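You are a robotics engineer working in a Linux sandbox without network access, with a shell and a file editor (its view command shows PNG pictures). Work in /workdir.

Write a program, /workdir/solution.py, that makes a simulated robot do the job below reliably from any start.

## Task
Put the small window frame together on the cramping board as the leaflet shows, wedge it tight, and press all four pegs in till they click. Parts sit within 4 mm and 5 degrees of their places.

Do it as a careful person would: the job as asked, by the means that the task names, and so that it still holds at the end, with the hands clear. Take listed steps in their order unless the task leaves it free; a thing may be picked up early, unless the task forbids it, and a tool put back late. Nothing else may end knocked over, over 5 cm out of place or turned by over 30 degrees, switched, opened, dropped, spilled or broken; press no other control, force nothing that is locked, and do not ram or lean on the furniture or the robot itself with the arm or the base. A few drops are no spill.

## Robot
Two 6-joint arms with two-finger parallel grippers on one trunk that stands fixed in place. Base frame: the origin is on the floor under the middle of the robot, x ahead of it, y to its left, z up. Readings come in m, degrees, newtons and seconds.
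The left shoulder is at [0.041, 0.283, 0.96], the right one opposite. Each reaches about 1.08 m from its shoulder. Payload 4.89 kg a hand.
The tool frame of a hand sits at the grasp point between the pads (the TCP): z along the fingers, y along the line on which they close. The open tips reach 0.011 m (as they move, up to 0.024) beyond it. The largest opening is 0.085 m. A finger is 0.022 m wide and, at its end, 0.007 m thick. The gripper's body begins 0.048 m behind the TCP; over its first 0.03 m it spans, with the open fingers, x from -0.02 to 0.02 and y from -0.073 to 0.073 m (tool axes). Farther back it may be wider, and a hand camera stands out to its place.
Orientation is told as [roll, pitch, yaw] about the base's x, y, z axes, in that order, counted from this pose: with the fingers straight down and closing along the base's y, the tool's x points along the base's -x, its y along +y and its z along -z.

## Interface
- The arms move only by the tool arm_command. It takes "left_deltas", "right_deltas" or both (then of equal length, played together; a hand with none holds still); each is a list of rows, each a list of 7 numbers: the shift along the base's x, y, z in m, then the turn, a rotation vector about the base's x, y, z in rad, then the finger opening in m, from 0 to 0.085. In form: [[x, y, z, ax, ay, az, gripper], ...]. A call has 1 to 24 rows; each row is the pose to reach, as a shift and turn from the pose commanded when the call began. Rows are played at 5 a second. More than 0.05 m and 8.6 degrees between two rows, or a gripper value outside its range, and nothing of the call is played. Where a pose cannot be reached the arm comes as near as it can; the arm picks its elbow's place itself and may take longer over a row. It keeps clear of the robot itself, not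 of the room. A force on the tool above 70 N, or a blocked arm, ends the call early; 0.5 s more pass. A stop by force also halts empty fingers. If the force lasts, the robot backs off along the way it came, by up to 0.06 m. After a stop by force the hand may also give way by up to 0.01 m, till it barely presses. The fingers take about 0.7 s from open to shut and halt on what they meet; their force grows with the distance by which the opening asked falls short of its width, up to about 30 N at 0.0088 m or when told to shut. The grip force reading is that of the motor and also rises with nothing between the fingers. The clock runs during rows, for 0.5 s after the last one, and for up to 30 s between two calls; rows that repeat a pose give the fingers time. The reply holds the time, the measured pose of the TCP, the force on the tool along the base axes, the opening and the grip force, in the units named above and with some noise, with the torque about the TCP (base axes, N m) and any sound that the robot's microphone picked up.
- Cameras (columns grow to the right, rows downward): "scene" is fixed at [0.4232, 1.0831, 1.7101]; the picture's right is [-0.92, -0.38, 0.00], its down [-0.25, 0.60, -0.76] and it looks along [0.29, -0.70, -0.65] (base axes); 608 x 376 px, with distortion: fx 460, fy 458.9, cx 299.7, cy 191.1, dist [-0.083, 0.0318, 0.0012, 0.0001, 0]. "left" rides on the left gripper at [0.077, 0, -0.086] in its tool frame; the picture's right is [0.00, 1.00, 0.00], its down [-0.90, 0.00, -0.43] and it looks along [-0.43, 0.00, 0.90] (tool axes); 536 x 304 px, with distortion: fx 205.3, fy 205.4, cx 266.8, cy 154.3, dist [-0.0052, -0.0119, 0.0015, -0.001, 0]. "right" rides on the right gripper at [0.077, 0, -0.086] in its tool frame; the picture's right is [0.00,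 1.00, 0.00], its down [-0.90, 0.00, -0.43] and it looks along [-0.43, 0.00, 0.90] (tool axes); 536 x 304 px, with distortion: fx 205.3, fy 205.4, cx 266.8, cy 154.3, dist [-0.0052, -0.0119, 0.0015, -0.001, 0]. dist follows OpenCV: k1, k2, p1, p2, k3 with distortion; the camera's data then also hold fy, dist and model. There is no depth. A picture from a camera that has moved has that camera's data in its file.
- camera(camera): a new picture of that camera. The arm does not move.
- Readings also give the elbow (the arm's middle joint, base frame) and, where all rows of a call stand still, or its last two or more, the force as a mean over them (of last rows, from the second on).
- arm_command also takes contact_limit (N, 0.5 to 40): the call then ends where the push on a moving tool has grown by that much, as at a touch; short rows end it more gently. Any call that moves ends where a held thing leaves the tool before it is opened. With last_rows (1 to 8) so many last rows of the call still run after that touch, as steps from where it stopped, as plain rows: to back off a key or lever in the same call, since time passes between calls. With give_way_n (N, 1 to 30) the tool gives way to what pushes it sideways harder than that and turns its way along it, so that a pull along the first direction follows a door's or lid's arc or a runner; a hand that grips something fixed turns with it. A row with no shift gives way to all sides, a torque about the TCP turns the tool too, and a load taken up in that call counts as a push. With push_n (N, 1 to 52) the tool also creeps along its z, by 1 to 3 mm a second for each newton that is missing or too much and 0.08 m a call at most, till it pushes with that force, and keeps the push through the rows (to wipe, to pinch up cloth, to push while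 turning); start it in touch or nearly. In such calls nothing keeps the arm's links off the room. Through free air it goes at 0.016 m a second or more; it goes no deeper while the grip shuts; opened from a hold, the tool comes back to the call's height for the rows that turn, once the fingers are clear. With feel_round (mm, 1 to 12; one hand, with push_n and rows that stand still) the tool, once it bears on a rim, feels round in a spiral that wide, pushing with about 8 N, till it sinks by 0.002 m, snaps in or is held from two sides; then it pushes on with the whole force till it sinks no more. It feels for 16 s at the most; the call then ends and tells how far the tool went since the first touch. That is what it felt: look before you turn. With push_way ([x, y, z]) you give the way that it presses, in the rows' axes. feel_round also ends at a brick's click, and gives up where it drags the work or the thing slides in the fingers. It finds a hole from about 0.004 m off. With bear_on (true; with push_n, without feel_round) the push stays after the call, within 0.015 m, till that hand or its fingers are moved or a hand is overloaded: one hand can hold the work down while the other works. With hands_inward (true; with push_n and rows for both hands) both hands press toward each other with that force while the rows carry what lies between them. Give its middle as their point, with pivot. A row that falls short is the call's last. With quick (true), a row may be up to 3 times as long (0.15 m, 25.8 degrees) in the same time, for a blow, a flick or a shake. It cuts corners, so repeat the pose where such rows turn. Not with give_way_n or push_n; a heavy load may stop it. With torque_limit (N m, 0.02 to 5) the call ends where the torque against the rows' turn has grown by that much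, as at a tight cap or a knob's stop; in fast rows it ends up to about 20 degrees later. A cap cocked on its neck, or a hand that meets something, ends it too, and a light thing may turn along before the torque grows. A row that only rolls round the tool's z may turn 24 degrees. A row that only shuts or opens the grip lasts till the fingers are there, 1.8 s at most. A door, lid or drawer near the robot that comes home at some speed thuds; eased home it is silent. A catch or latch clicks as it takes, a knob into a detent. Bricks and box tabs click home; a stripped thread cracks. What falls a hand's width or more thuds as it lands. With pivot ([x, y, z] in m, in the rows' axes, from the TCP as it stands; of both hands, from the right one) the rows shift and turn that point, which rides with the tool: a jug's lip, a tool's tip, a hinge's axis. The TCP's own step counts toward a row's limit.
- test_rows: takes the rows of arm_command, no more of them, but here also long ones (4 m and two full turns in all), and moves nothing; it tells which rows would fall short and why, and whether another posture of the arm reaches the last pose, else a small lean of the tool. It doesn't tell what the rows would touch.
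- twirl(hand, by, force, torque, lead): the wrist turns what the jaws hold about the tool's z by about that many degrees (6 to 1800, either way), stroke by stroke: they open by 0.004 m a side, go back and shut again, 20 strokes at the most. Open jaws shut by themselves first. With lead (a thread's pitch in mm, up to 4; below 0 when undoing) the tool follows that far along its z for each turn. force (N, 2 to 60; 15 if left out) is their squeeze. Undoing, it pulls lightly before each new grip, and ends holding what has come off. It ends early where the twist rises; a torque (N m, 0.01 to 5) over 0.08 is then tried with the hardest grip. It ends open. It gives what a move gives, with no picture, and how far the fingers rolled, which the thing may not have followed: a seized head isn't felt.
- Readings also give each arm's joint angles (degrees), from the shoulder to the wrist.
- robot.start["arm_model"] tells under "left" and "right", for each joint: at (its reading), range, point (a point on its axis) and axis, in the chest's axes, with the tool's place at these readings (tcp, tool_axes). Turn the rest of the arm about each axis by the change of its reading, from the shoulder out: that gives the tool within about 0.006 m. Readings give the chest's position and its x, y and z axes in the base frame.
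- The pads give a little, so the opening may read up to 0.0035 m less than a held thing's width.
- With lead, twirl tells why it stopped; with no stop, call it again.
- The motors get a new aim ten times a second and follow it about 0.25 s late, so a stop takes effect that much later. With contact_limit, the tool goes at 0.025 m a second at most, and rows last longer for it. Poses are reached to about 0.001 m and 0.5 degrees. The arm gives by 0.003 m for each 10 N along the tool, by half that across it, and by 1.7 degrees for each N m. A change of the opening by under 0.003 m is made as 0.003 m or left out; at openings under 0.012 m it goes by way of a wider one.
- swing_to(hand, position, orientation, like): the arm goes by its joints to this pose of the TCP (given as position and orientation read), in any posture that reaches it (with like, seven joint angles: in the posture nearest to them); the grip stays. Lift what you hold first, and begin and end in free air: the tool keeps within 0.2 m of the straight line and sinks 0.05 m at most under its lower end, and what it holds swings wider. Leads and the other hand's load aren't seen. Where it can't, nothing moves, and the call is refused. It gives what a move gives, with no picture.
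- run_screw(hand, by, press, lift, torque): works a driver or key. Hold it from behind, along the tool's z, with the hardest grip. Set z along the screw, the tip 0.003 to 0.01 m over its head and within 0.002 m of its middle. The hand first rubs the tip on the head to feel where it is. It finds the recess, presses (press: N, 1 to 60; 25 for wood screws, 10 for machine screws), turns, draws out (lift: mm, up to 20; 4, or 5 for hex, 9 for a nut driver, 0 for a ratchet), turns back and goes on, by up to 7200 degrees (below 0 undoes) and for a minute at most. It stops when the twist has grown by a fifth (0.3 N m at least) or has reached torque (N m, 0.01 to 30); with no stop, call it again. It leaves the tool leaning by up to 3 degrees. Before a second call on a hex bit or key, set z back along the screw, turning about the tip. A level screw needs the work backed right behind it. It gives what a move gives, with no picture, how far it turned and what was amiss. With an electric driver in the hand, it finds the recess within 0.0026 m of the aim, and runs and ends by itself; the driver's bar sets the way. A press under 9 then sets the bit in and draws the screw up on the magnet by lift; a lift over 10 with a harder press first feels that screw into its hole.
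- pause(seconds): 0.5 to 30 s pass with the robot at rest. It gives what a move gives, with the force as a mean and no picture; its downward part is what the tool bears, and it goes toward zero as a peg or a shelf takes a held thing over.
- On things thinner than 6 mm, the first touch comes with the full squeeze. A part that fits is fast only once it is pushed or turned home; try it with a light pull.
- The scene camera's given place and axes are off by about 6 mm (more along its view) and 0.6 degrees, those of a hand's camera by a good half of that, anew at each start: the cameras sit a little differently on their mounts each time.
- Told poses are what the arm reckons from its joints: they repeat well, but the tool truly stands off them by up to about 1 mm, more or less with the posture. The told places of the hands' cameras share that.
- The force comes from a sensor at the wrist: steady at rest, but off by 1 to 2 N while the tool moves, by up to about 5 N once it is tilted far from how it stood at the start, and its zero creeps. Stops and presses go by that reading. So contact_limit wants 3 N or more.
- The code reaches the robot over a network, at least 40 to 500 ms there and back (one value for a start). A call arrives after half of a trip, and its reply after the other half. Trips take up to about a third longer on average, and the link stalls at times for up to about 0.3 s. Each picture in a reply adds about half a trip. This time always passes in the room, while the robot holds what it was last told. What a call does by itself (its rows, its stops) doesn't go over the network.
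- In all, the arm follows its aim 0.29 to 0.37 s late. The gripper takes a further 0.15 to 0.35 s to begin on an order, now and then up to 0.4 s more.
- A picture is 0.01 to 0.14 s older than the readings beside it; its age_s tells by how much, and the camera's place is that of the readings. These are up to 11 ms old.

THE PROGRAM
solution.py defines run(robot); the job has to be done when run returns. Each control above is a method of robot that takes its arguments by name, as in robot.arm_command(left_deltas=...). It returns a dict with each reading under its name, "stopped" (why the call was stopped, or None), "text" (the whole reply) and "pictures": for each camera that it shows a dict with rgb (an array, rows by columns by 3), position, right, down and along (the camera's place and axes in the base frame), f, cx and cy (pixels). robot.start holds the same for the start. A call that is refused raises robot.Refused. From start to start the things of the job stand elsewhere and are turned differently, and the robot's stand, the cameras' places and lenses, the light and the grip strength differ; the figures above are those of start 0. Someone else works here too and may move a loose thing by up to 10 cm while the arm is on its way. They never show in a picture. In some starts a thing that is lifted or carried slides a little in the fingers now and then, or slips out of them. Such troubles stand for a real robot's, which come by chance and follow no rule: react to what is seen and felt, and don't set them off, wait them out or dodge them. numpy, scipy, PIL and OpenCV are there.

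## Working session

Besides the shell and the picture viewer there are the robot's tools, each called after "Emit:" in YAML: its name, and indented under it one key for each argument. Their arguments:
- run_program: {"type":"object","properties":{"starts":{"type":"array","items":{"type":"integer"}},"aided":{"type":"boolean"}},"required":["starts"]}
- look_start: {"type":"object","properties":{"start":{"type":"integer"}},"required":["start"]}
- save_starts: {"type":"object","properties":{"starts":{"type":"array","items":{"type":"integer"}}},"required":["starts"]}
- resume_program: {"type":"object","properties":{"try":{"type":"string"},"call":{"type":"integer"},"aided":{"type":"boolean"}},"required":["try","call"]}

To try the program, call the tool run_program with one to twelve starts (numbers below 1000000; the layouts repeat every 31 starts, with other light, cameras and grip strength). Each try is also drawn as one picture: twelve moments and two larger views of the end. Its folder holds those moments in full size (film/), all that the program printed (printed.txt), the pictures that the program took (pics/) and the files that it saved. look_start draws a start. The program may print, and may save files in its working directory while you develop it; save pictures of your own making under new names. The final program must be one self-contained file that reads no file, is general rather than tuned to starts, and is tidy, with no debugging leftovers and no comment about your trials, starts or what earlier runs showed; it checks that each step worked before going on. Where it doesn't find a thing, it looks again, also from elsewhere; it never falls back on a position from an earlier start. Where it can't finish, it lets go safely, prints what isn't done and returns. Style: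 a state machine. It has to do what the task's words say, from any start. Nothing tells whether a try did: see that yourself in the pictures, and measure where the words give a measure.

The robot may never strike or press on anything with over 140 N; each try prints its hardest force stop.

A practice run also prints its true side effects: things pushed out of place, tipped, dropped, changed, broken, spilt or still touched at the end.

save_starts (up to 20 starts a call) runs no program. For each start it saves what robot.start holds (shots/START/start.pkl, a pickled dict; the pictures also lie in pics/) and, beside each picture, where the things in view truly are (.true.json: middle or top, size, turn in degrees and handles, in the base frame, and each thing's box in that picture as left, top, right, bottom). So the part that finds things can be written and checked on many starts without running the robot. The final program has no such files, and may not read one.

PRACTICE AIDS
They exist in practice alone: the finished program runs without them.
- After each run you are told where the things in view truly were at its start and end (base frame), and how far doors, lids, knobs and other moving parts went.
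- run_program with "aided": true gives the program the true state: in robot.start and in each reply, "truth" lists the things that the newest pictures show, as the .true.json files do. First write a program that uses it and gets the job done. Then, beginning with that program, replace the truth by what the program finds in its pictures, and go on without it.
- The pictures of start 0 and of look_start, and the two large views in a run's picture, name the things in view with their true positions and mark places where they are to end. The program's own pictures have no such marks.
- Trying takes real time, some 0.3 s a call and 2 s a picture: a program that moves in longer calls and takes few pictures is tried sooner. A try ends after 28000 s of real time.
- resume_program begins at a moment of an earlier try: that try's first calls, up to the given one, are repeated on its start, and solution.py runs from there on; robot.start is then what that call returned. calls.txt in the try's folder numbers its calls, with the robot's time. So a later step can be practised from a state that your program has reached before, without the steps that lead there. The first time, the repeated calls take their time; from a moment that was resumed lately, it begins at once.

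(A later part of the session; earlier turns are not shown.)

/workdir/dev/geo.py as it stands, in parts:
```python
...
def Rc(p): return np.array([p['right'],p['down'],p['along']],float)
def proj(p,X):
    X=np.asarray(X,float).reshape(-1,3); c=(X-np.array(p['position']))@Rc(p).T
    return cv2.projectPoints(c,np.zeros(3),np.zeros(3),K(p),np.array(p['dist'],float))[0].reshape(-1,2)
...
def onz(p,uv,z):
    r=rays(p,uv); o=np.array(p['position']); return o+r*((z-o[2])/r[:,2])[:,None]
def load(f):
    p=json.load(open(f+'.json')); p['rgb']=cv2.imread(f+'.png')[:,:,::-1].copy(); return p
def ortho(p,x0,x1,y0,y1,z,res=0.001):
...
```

View /workdir/v/a.png

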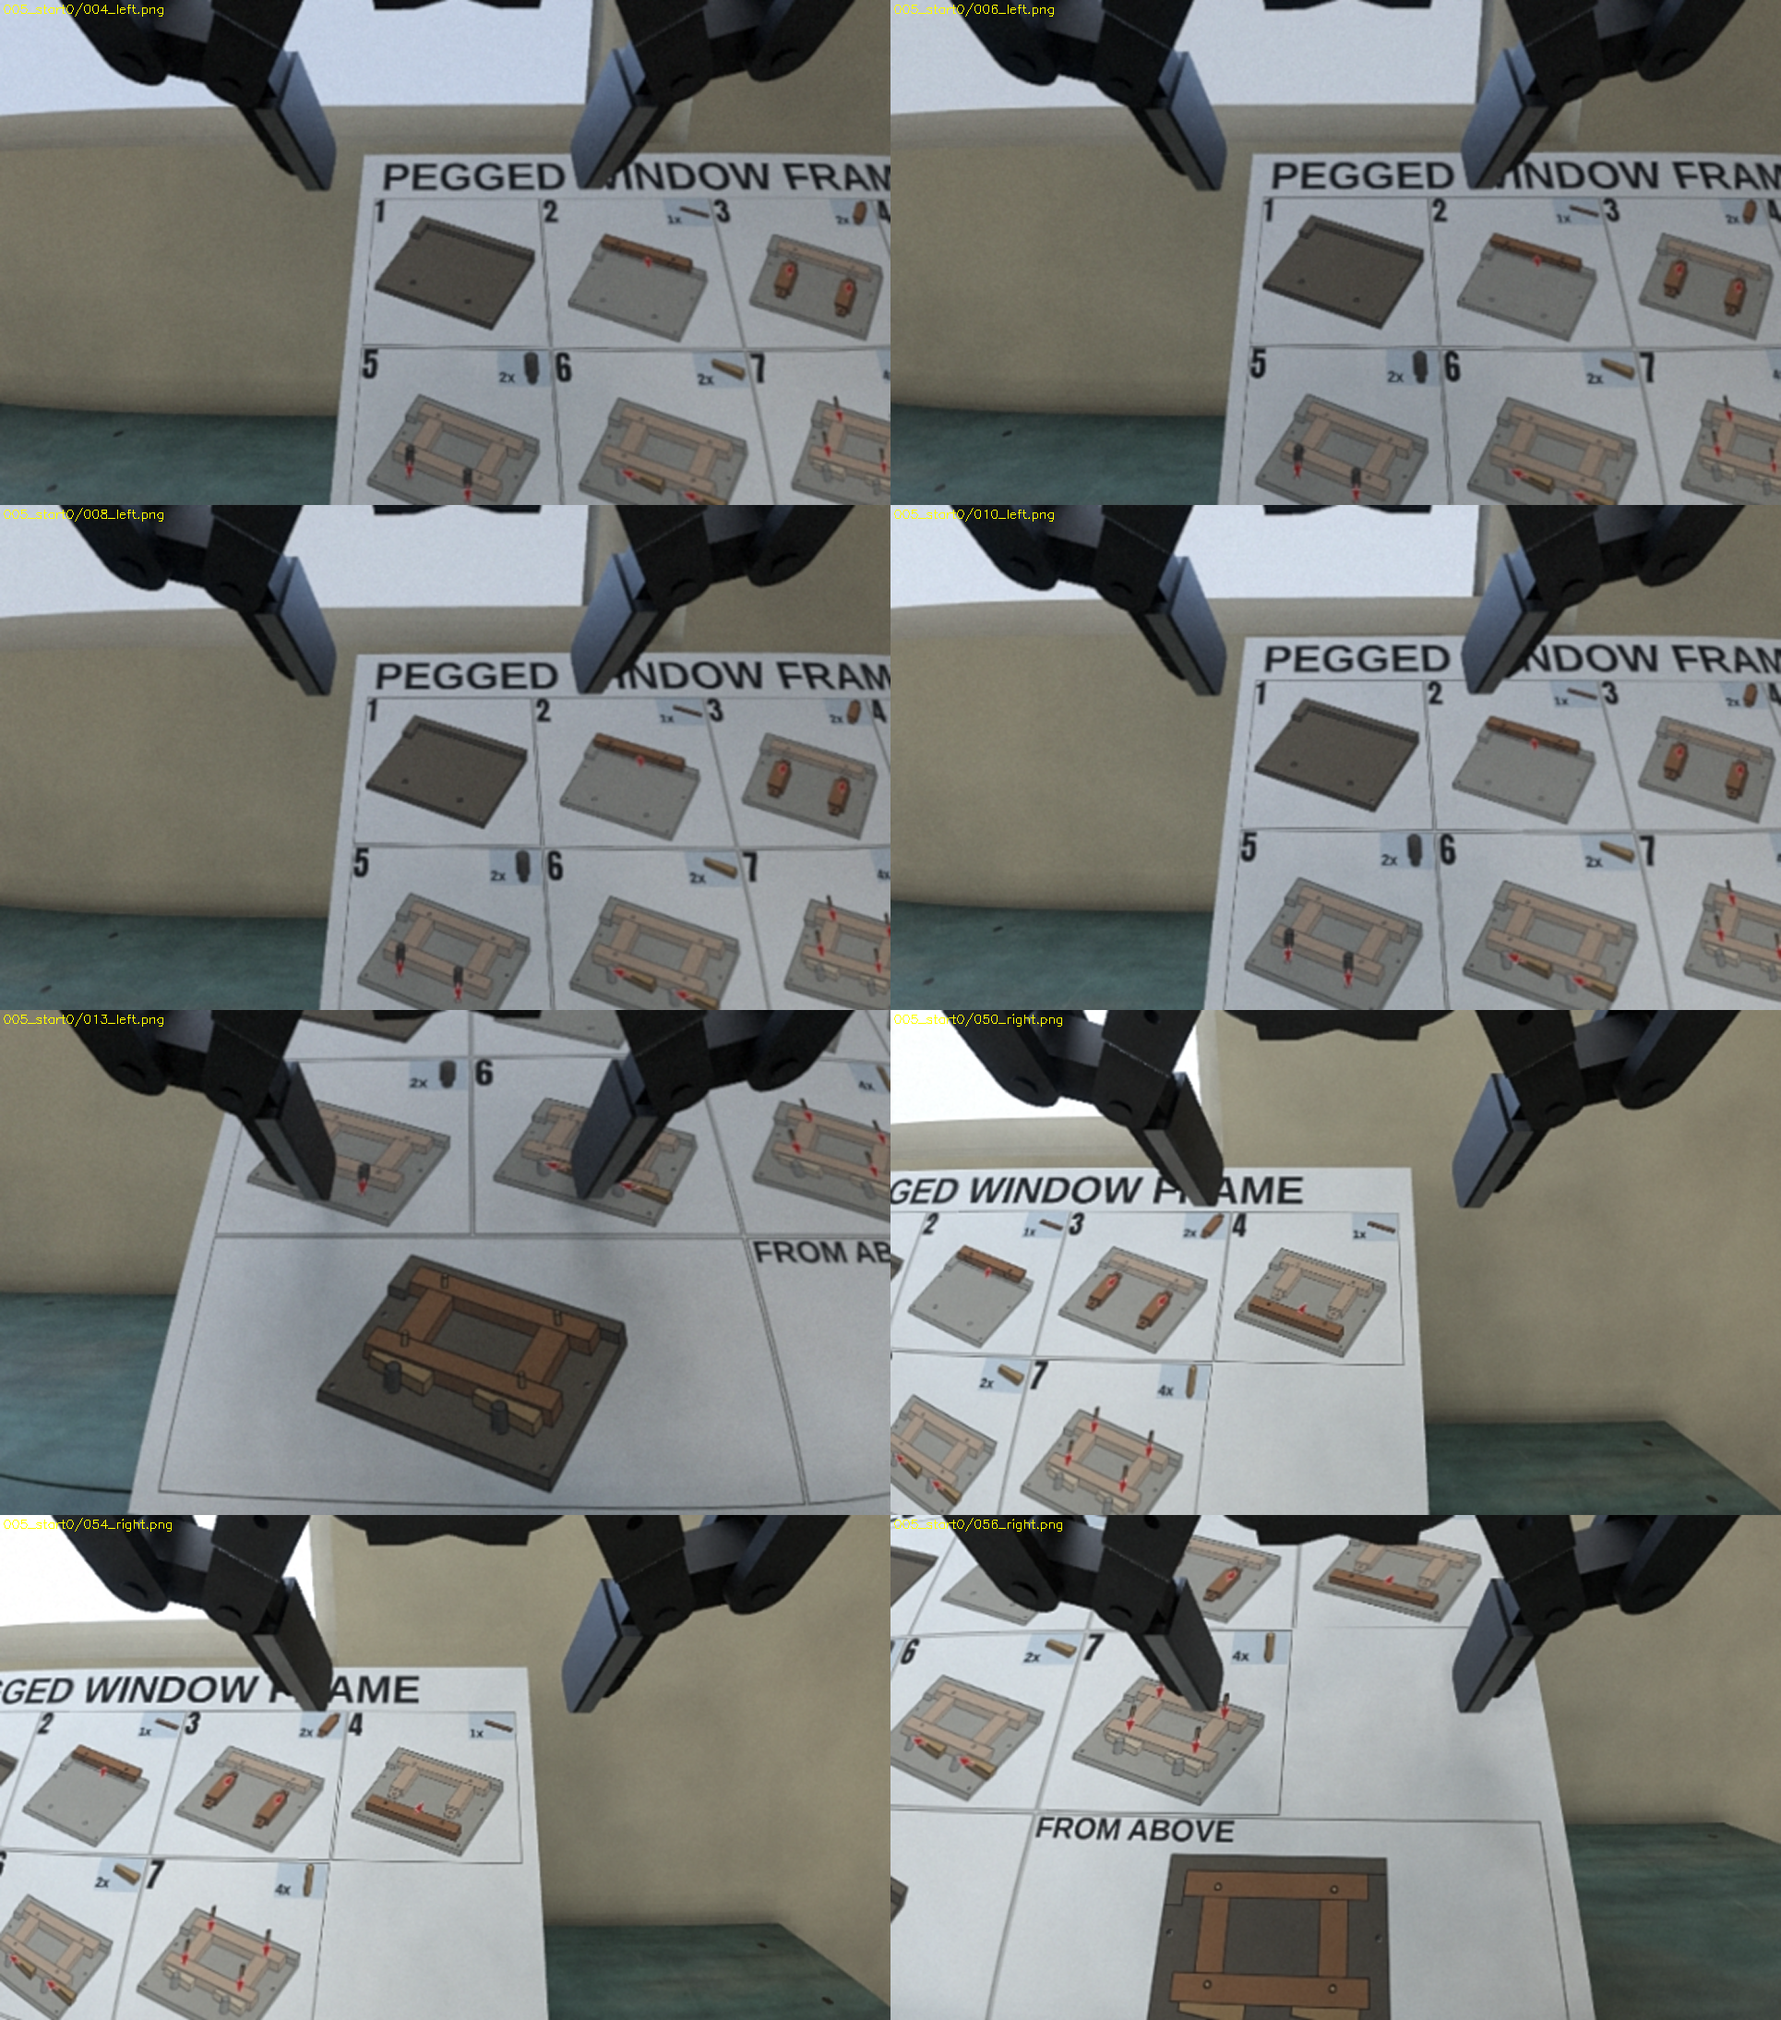

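View /workdir/v/b.png

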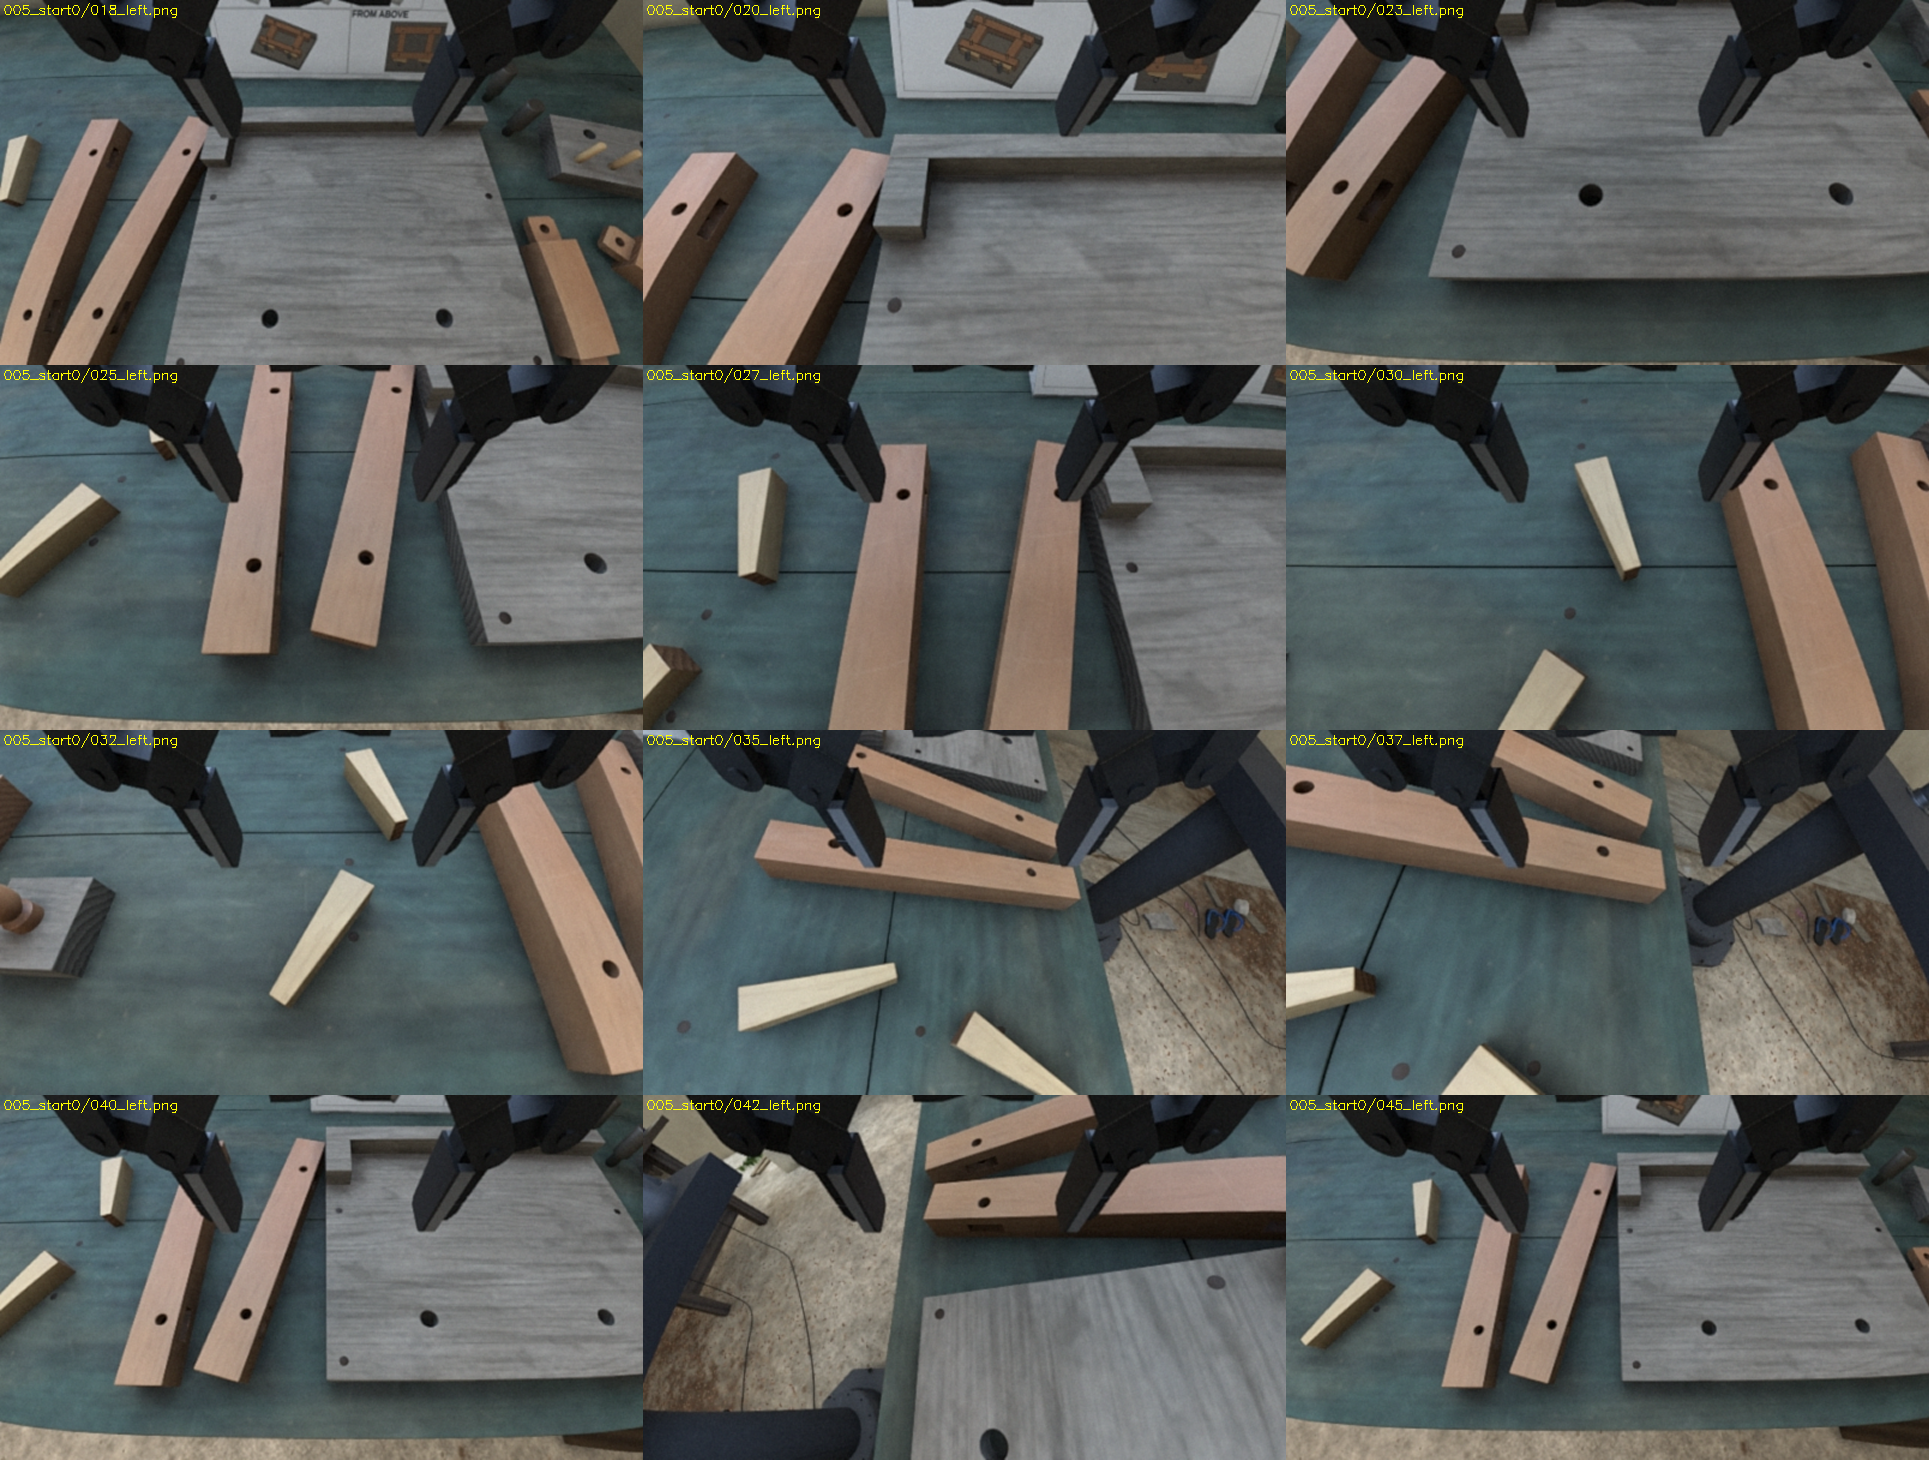

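View /workdir/v/c.png

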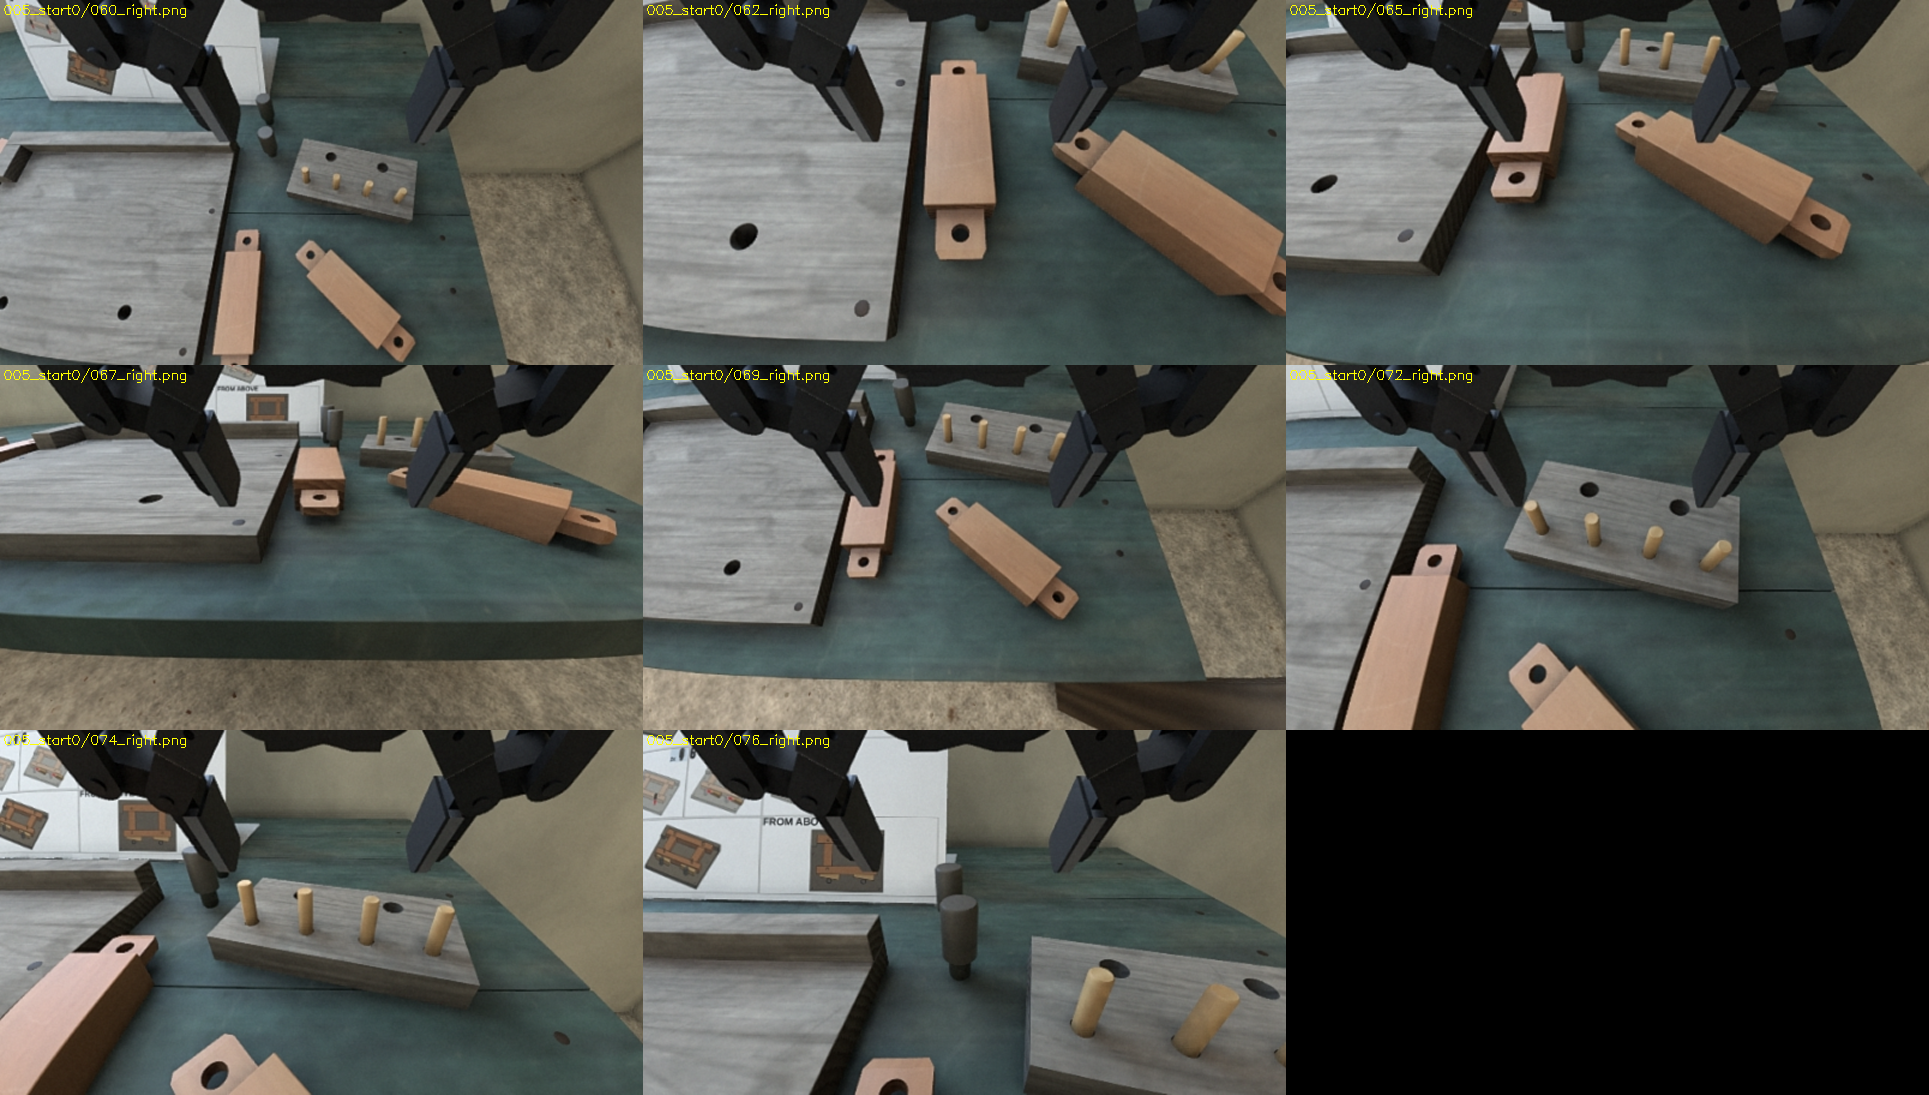

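```bash
cd /workdir/dev; cat > grid.py <<'E'
from geo import *
def og(p,x0,x1,y0,y1,z,res,step=0.01):
    im=ortho(p,x0,x1,y0,y1,z,res)[:,:,::-1].copy()
    for x in np.arange(np.ceil(x0/step)*step,x1,step):
        r=int(round((x1-x)/res)); cv2.line(im,(0,r),(8,r),(0,255,255),1); cv2.putText(im,'%d'%round(x*1000),(9,r+4),0,0.35,(0,255,255),1)
        for y in np.arange(np.ceil(y0/step)*step,y1,step):
            c=int(round((y1-y)/res)); cv2.circle(im,(c,r),1,(0,0,255),-1)
    for y in np.arange(np.ceil(y0/step)*step,y1,step):
        c=int(round((y1-y)/res)); cv2.putText(im,'%d'%round(y*1000),(c-10,12),0,0.35,(0,255,255),1)
    return im
E
python3 - <<'E'
from grid import *
P='../runs/005_start0/pics/'
def blobs(p,z):
    g=cv2.cvtColor(p['rgb'],cv2.COLOR_RGB2GRAY).astype('f4')
    bg=cv2.medianBlur(g.astype('u1'),41).astype('f4')
    m=((g<0.6*bg)&(bg>60)).astype('u1'); n,l,st,c=cv2.connectedComponentsWithStats(m)
    out=[]
    for i in range(1,n):
        if 15<st[i,4]<900 and st[i,4]>0.6*st[i,2]*st[i,3]: out.append((c[i],st[i,4]))
    return out
for f in ['018_left','023_left','025_left','040_left','045_left','060_right','062_right','065_right','069_right']:
    p=load(P+f)
    print(f,p['position'])
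    for c,a in blobs(p,0):
        print('   ',a,[np.round(onz(p,[c],z)[0][:2],4).tolist() for z in (0.76,0.764,0.77)])
a=og(load(P+'020_left'),0.83,0.99,0.08,0.26,0.784,0.0002)
b=og(load(P+'062_right'),0.63,0.79,-0.26,-0.08,0.761,0.0002)
c=og(load(P+'025_left'),0.63,0.79,0.2,0.38,0.77,0.0002)
d=og(load(P+'030_left'),0.79,0.95,0.38,0.56,0.764,0.0002)
f=lambda i:i[:800,:900]
cv2.imwrite('../v/a.png',np.vstack([np.hstack([f(a),f(b)]),np.hstack([f(c),f(d)])]))
E
```

```text
018_left [0.7218, 0.0489, 1.0345]
    37 [[0.6655, -0.1514], [0.6663, -0.1485], [0.6675, -0.1441]]
    26 [[0.6666, 0.1805], [0.6674, 0.1786], [0.6686, 0.1757]]
    163 [[0.703, -0.07], [0.7032, -0.0683], [0.7037, -0.0657]]
    168 [[0.7031, 0.1002], [0.7034, 0.0995], [0.7038, 0.0984]]
    52 [[0.6993, 0.3516], [0.6996, 0.3472], [0.7001, 0.3406]]
    65 [[0.7049, 0.2738], [0.7051, 0.2705], [0.7055, 0.2656]]
    24 [[0.7911, -0.2036], [0.7901, -0.1999], [0.7886, -0.1944]]
    26 [[0.8259, 0.4002], [0.8244, 0.3951], [0.8222, 0.3874]]
    16 [[0.8312, -0.1511], [0.8296, -0.1482], [0.8272, -0.1439]]
    29 [[0.8937, 0.2272], [0.8912, 0.2246], [0.8874, 0.2207]]
    25 [[0.8926, 0.3529], [0.8901, 0.3484], [0.8864, 0.3418]]
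    56 [[0.922, -0.3213], [0.9191, -0.3159], [0.9147, -0.3078]]
    72 [[1.2251, -0.0632], [1.2178, -0.0616], [1.2068, -0.0591]]
    79 [[1.2239, 0.1306], [1.2166, 0.1294], [1.2056, 0.1276]]
023_left [0.6418, 0.0893, 0.9147]
    63 [[0.6492, 0.1744], [0.649, 0.1722], [0.6488, 0.1689]]
    78 [[0.6673, 0.1811], [0.6667, 0.1787], [0.6657, 0.1752]]
    261 [[0.7052, -0.0706], [0.7036, -0.0665], [0.7011, -0.0603]]
    297 [[0.7048, 0.1009], [0.7032, 0.1006], [0.7008, 0.1002]]
    115 [[0.7101, 0.2779], [0.7084, 0.273], [0.7057, 0.2657]]
    20 [[0.8347, -0.1522], [0.8297, -0.146], [0.8222, -0.1366]]
025_left [0.6412, 0.2992, 0.9243]
    54 [[0.6094, 0.1128], [0.6102, 0.1174], [0.6114, 0.1242]]
    70 [[0.6436, 0.3524], [0.6435, 0.3511], [0.6435, 0.3491]]
    74 [[0.6672, 0.1797], [0.6666, 0.1826], [0.6656, 0.187]]
    221 [[0.705, 0.0993], [0.7035, 0.1042], [0.7011, 0.1115]]
    127 [[0.7039, 0.3478], [0.7024, 0.3466], [0.7001, 0.3448]]
    119 [[0.7099, 0.2675], [0.7082, 0.2682], [0.7057, 0.2694]]
    29 [[0.9035, 0.2201], [0.8971, 0.2221], [0.8875, 0.2249]]
    33 [[0.9017, 0.3496], [0.8953, 0.3483], [0.8858, 0.3465]]
    131 [[0.9438, 0.244], [0.9364, 0.2453], [0.9254, 0.2473]]
    74 [[0.9427, 0.349], [0.9354, 0.3478], [0.9244, 0.346]]
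040_left [0.6418, 0.1986, 0.9844]
    829 [[0.6032, -0.0293], [0.6039, -0.0252], [0.6049, -0.0191]]
    38 [[0.6438, 0.3441], [0.6437, 0.3415], [0.6437, 0.3376]]
    36 [[0.667, 0.18], [0.6665, 0.1803], [0.6659, 0.1808]]
    159 [[0.7045, 0.0998], [0.7034, 0.1015], [0.7017, 0.1042]]
    132 [[0.7047, -0.0724], [0.7035, -0.0676], [0.7019, -0.0604]]
    73 [[0.703, 0.3497], [0.7019, 0.347], [0.7002, 0.343]]
    72 [[0.7087, 0.2708], [0.7075, 0.2695], [0.7057, 0.2676]]
    21 [[0.7517, 0.321], [0.7497, 0.3189], [0.7468, 0.3156]]
    76 [[0.8813, 0.1698], [0.877, 0.1704], [0.8706, 0.1711]]
    25 [[0.8992, 0.2239], [0.8946, 0.2235], [0.8877, 0.2228]]
    287 [[1.0077, 0.0729], [1.0012, 0.0751], [0.9914, 0.0785]]
    89 [[1.0529, 0.2674], [1.0456, 0.2662], [1.0346, 0.2644]]
    53 [[1.0564, 0.1055], [1.049, 0.1071], [1.0379, 0.1096]]
045_left [0.6421, 0.2089, 1.025]
    631 [[0.6007, -0.0381], [0.6014, -0.0344], [0.6023, -0.0288]]
    44 [[0.6423, 0.3433], [0.6423, 0.3413], [0.6423, 0.3382]]
    28 [[0.6663, 0.1798], [0.6659, 0.1803], [0.6654, 0.1809]]
    116 [[0.704, 0.0998], [0.703, 0.1015], [0.7016, 0.104]]
    53 [[0.702, 0.3482], [0.7011, 0.3461], [0.6997, 0.3429]]
    101 [[0.7041, -0.0716], [0.7032, -0.0674], [0.7018, -0.061]]
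    53 [[0.7077, 0.27], [0.7067, 0.2691], [0.7052, 0.2677]]
    16 [[0.7249, 0.4714], [0.7237, 0.4674], [0.7218, 0.4615]]
    18 [[0.8967, 0.2235], [0.8929, 0.2233], [0.8871, 0.223]]
    244 [[0.9347, -0.1148], [0.9303, -0.1099], [0.9237, -0.1026]]
    430 [[1.0112, 0.1058], [1.0056, 0.1073], [0.9973, 0.1097]]
    90 [[1.1206, 0.2861], [1.1134, 0.2849], [1.1026, 0.2832]]
060_right [0.7234, -0.3006, 1.0862]
    24 [[0.6687, -0.1457], [0.6694, -0.1476], [0.6704, -0.1505]]
    50 [[0.6801, -0.3853], [0.6806, -0.3842], [0.6814, -0.3827]]
    111 [[0.7061, -0.0665], [0.7063, -0.0693], [0.7066, -0.0736]]
    58 [[0.7078, 0.1019], [0.7079, 0.097], [0.7082, 0.0896]]
    23 [[0.7745, -0.285], [0.7739, -0.2852], [0.773, -0.2855]]
    24 [[0.7921, -0.2009], [0.7913, -0.2021], [0.79, -0.204]]
    22 [[0.8431, -0.302], [0.8417, -0.302], [0.8395, -0.302]]
    54 [[0.9022, -0.3908], [0.9, -0.3897], [0.8967, -0.3881]]
    49 [[0.9214, -0.3132], [0.919, -0.313], [0.9153, -0.3128]]
    21 [[1.3336, -0.1248], [1.3262, -0.127], [1.3149, -0.1302]]
062_right [0.6732, -0.2007, 0.9062]
    123 [[0.668, -0.1459], [0.6682, -0.1474], [0.6684, -0.1497]]
    139 [[0.6791, -0.3816], [0.679, -0.3767], [0.6787, -0.3692]]
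    384 [[0.7053, -0.067], [0.7044, -0.0707], [0.7031, -0.0762]]
    176 [[0.7083, -0.1975], [0.7074, -0.1976], [0.7059, -0.1977]]
    76 [[0.7721, -0.2826], [0.7694, -0.2803], [0.7654, -0.277]]
    21 [[0.8314, -0.1477], [0.827, -0.1491], [0.8205, -0.1513]]
    62 [[0.8404, -0.2486], [0.8358, -0.2473], [0.8289, -0.2453]]
    53 [[0.8453, -0.1943], [0.8406, -0.1944], [0.8335, -0.1947]]
    36 [[0.934, 0.1505], [0.9269, 0.1409], [0.9162, 0.1265]]
065_right [0.6034, -0.2611, 0.8836]
    47 [[0.6669, -0.1472], [0.6649, -0.1509], [0.6618, -0.1564]]
    147 [[0.6775, -0.3835], [0.6751, -0.3795], [0.6715, -0.3736]]
    210 [[0.7051, -0.0682], [0.7018, -0.0744], [0.6968, -0.0838]]
    94 [[0.7116, -0.1993], [0.7081, -0.2013], [0.7028, -0.2043]]
    26 [[0.7124, -0.4368], [0.7089, -0.4311], [0.7036, -0.4225]]
    178 [[0.7307, -0.1966], [0.7266, -0.1987], [0.7204, -0.2018]]
    136 [[0.754, -0.3344], [0.7491, -0.332], [0.7418, -0.3284]]
    38 [[0.7704, -0.2849], [0.765, -0.2841], [0.7569, -0.2829]]
    51 [[0.8274, -0.2572], [0.8202, -0.2573], [0.8093, -0.2575]]
    35 [[0.9208, -0.3138], [0.9105, -0.3121], [0.8951, -0.3096]]
069_right [0.623, -0.301, 0.9866]
    58 [[0.6051, -0.3774], [0.6054, -0.3761], [0.6059, -0.374]]
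    31 [[0.6678, -0.1467], [0.667, -0.1494], [0.6658, -0.1535]]
    60 [[0.6784, -0.3856], [0.6775, -0.3841], [0.676, -0.3818]]
    126 [[0.7053, -0.0675], [0.7039, -0.0716], [0.7017, -0.0778]]
    45 [[0.7129, -0.1991], [0.7113, -0.2009], [0.7089, -0.2036]]
    19 [[0.7224, -0.4549], [0.7206, -0.4522], [0.718, -0.4481]]
    31 [[0.7728, -0.2861], [0.7701, -0.2864], [0.7662, -0.2868]]
    30 [[0.817, -0.336], [0.8136, -0.3354], [0.8084, -0.3344]]
    55 [[0.9025, -0.3913], [0.8976, -0.3897], [0.8902, -0.3873]]
    47 [[0.9211, -0.3133], [0.9159, -0.3131], [0.908, -0.3128]]
    20 [[0.994, -0.3734], [0.9874, -0.3722], [0.9776, -0.3702]]
```

View /workdir/v/a.png

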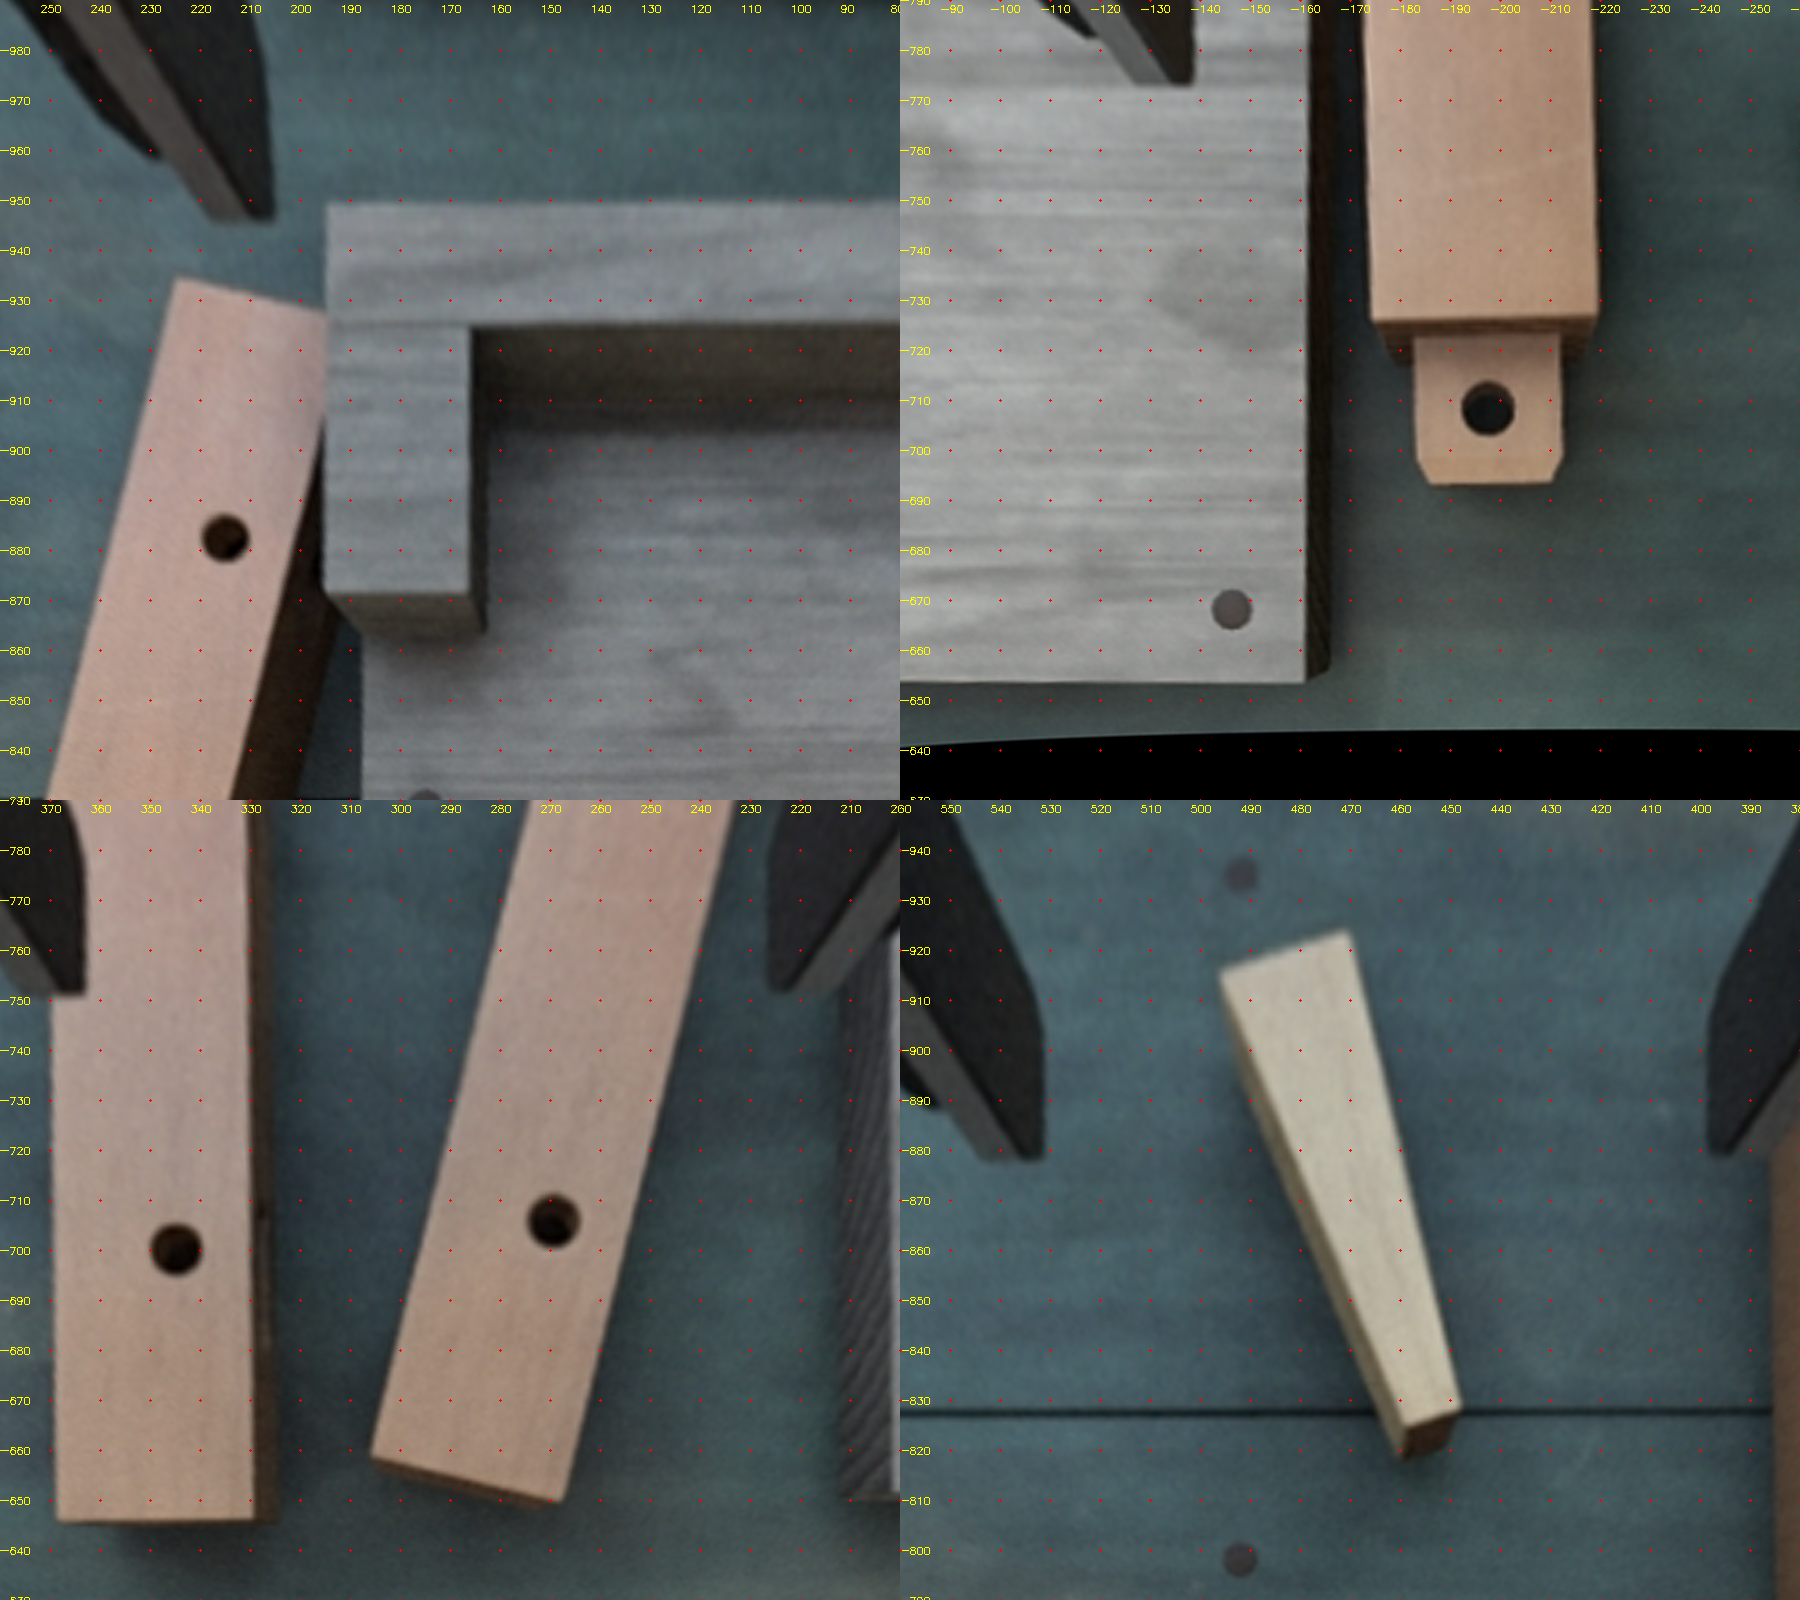

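```bash
cd /workdir/dev; cat > ba0.py <<'E'
from geo import *
from scipy.optimize import least_squares
from scipy.spatial.transform import Rotation as Rot
import glob,copy
def corr(p,d):
    q=dict(p); R=Rc(p); q['position']=np.array(p['position'])+d[:3]@R
    R2=Rot.from_rotvec(d[3:]).as_matrix().T@R; q['right'],q['down'],q['along']=R2; return q
def sample(g,uv):
    uv=uv.astype('f4'); return cv2.remap(g,uv[...,0],uv[...,1],cv2.INTER_CUBIC,borderValue=np.nan)
def disc(p,c,r,search=0.008):
    g=cv2.cvtColor(p['rgb'],cv2.COLOR_RGB2GRAY).astype('f4'); c=np.array(c,float)
    cc=(c-p['position'])@Rc(p).T
    if cc[2]<0.05 or np.hypot(*cc[:2])/cc[2]>1.5: return None
    res=0.0004; n=int((search+1.7*r)/res); a=np.arange(-n,n+1)*res
    X,Y=np.meshgrid(a,a,indexing='ij'); P=np.stack([X,Y,0*X],-1)+c
    im=sample(g,proj(p,P).reshape(*X.shape,2))
    if np.isnan(im).any(): return None
    m=int(1.7*r/res); k=np.hypot(*np.meshgrid(*[np.arange(-m,m+1)*res]*2)); t=np.clip((k-r)/0.001+.5,0,1).astype('f4')
    s=cv2.matchTemplate(im,t,cv2.TM_CCOEFF_NORMED); i,j=np.unravel_index(s.argmax(),s.shape)
    if s.max()<0.75: return None
    c=c+[a[i+m],a[j+m],0]
    th=np.linspace(0,2*np.pi,36,endpoint=False); u=np.stack([np.cos(th),np.sin(th),0*th],-1)
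    rr=r+np.linspace(-0.003,0.003,41)
    pr=sample(g,proj(p,c+u[:,None]*rr[None,:,None]).reshape(36,41,2))
    d=np.gradient(cv2.GaussianBlur(pr,(0,1),1.5,sigmaY=0.01),axis=1); w=np.maximum(d-0.5*d.max(1,keepdims=True),0)
    e=(w*rr).sum(1)/w.sum(1); A=np.c_[u[:,:2],np.ones(36)]
    x=np.linalg.lstsq(A,e,rcond=None)[0]; rs=e-A@x
    return proj(p,c+[x[0],x[1],0])[0],x[2],rs.std()
if __name__=='__main__':
  pts={'dl':([.704,.1,.76],.008),'dr':([.704,-.069,.76],.008),'s1':([.667,.18,.76],.004),'s2':([.667,-.147,.76],.004),'s3':([.831,.18,.76],.004),'s4':([.831,-.147,.76],.004),
   'a1':([.7,.348,.77],.005),'a2':([.888,.35,.77],.005),'b1':([.706,.271,.77],.005),'b2':([.889,.226,.77],.005),'r1':([.679,-.385,.761],.005),'r2':([.773,-.285,.761],.005),'p1':([.9,-.39,.764],.008),'p2':([.919,-.313,.764],.008)}
  names=list(pts); obs=[]
  for f in sorted(glob.glob('../runs/00[45]_start0/pics/*[t].png')):
    p=load(f[:-4]); h=0 if 'left' in f else 1
    if p['position'][2]>1.1: continue
    for i,k in enumerate(names):
        o=disc(p,*pts[k])
        if o and o[2]<0.0004: obs.append((p,h,i,o[0],o[1],f[-20:]))
  X0=np.array([pts[k][0] for k in names])
  def res(x):
    X=x[12:].reshape(-1,3)
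    r=[proj(corr(p,x[6*h:6*h+6]),X[i])[0]-uv for p,h,i,uv,_,_ in obs]
    return np.r_[np.ravel(r)/0.3,x[:12]/np.tile([.003]*3+[.006]*3,2),(X-X0).ravel()/0.01,(X[6:10,2]-0.77)/0.0003]
  s=least_squares(res,np.r_[np.zeros(12),X0.ravel()],loss='soft_l1',x_scale=0.001)
  print(len(obs),np.round(s.x[:12]*1000,2), np.std(s.fun[:2*len(obs)])*0.3)
  for i,k in enumerate(names): print(k,np.round(s.x[12+3*i:15+3*i]*1000,2),sum(o[2]==i for o in obs),np.round(np.mean([o[4] for o in obs if o[2]==i])*1000,2))
  np.save('cal0.npy',s.x[:12])
E
python3 ba0.py
```

```text
125 [ 1.7  -0.13 -1.15 -5.89  6.82  3.13 -0.49  1.11 -3.43 -1.29  2.34 -5.68] 0.2056428494251876
dl [704.92 103.81 761.44] 7 8.01
dr [704.6  -65.88 761.88] 12 8.02
s1 [667.56 183.85 762.11] 11 3.85
s2 [ 667.35 -145.9   761.8 ] 6 3.97
s3 [832.12 183.91 762.11] 9 3.88
s4 [ 832.16 -146.06  762.21] 11 3.8
a1 [701.43 348.29 769.87] 12 4.99
a2 [891.08 350.48 769.89] 7 4.86
b1 [706.94 271.88 769.89] 11 5.01
b2 [891.07 226.77 769.89] 9 4.77
r1 [ 679.77 -387.84  759.56] 6 5.32
r2 [ 775.17 -285.26  759.79] 8 5.28
p1 [ 903.23 -390.58  763.3 ] 7 8.07
p2 [ 921.34 -312.63  763.56] 9 8.0
```

```bash
cd /workdir/dev; cat > m1.py <<'E'
from grid import *
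from ba0 import corr,sample
cal=np.load('cal0.npy'); P='../runs/005_start0/pics/'
def L(f,P=P): return corr(load(P+f),cal[:6] if 'left' in f else cal[6:])
def plane(p,o,u,v,w,h,res,step=0.005):
    a=np.arange(0,w,res); b=np.arange(0,h,res); A,B=np.meshgrid(a,b)
    X=np.array(o)+A[...,None]*np.array(u)+B[...,None]*np.array(v)
    uv=proj(p,X).reshape(*A.shape,2).astype('f4'); im=cv2.remap(p['rgb'],uv[...,0],uv[...,1],cv2.INTER_CUBIC)[:,:,::-1].copy()
    im=(255*(im/255.)**0.6).astype('u1')
    if step:
      for x in np.arange(0,w,step):
        for y in np.arange(0,h,step): cv2.circle(im,(int(round(x/res)),int(round(y/res))),1,(0,0,255),-1)
    return im
if __name__=='__main__':
  a=og(L('020_left'),0.85,0.96,0.12,0.23,0.786,0.0002)
  b=og(L('072_right'),0.85,0.96,-0.22,-0.11,0.786,0.0002)
  c=og(L('020_left'),0.85,0.96,0.12,0.23,0.762,0.0002)
  d=og(L('062_right'),0.64,0.75,-0.23,-0.12,0.762,0.0002)
  e=og(L('023_left'),0.64,0.75,0.10,0.21,0.762,0.0002)
  g=og(L('027_left'),0.85,0.96,0.12,0.23,0.786,0.0002)
  f=lambda i:cv2.resize(i,(550,550))
  # mortise: stile a side face
  u=np.array([0.18965,0.0022,0]);u/=np.linalg.norm(u); n=np.array([u[1],-u[0],0])
  o=np.array([.89108,.35048,.78])+n*0.015-u*0.03
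  m=plane(L('020_left'),o,u,[0,0,-1],0.06,0.06,0.0001)
  dg=plane(L('076_right'),[0.94,-0.186,0.805],[0,-1,0],[0,0,-1],0.07,0.07,0.0001)
  dg2=plane(L('067_right'),[0.694,-0.168,0.785],[0,-1,0],[0,0,-1],0.06,0.06,0.0001)
  cv2.imwrite('../v/a.png',np.vstack([np.hstack([f(a),f(b),f(g)]),np.hstack([f(c),f(d),f(e)]),np.hstack([f(m),f(dg),f(dg2)])]))
E
python3 m1.py
```

```text
(no output)
```

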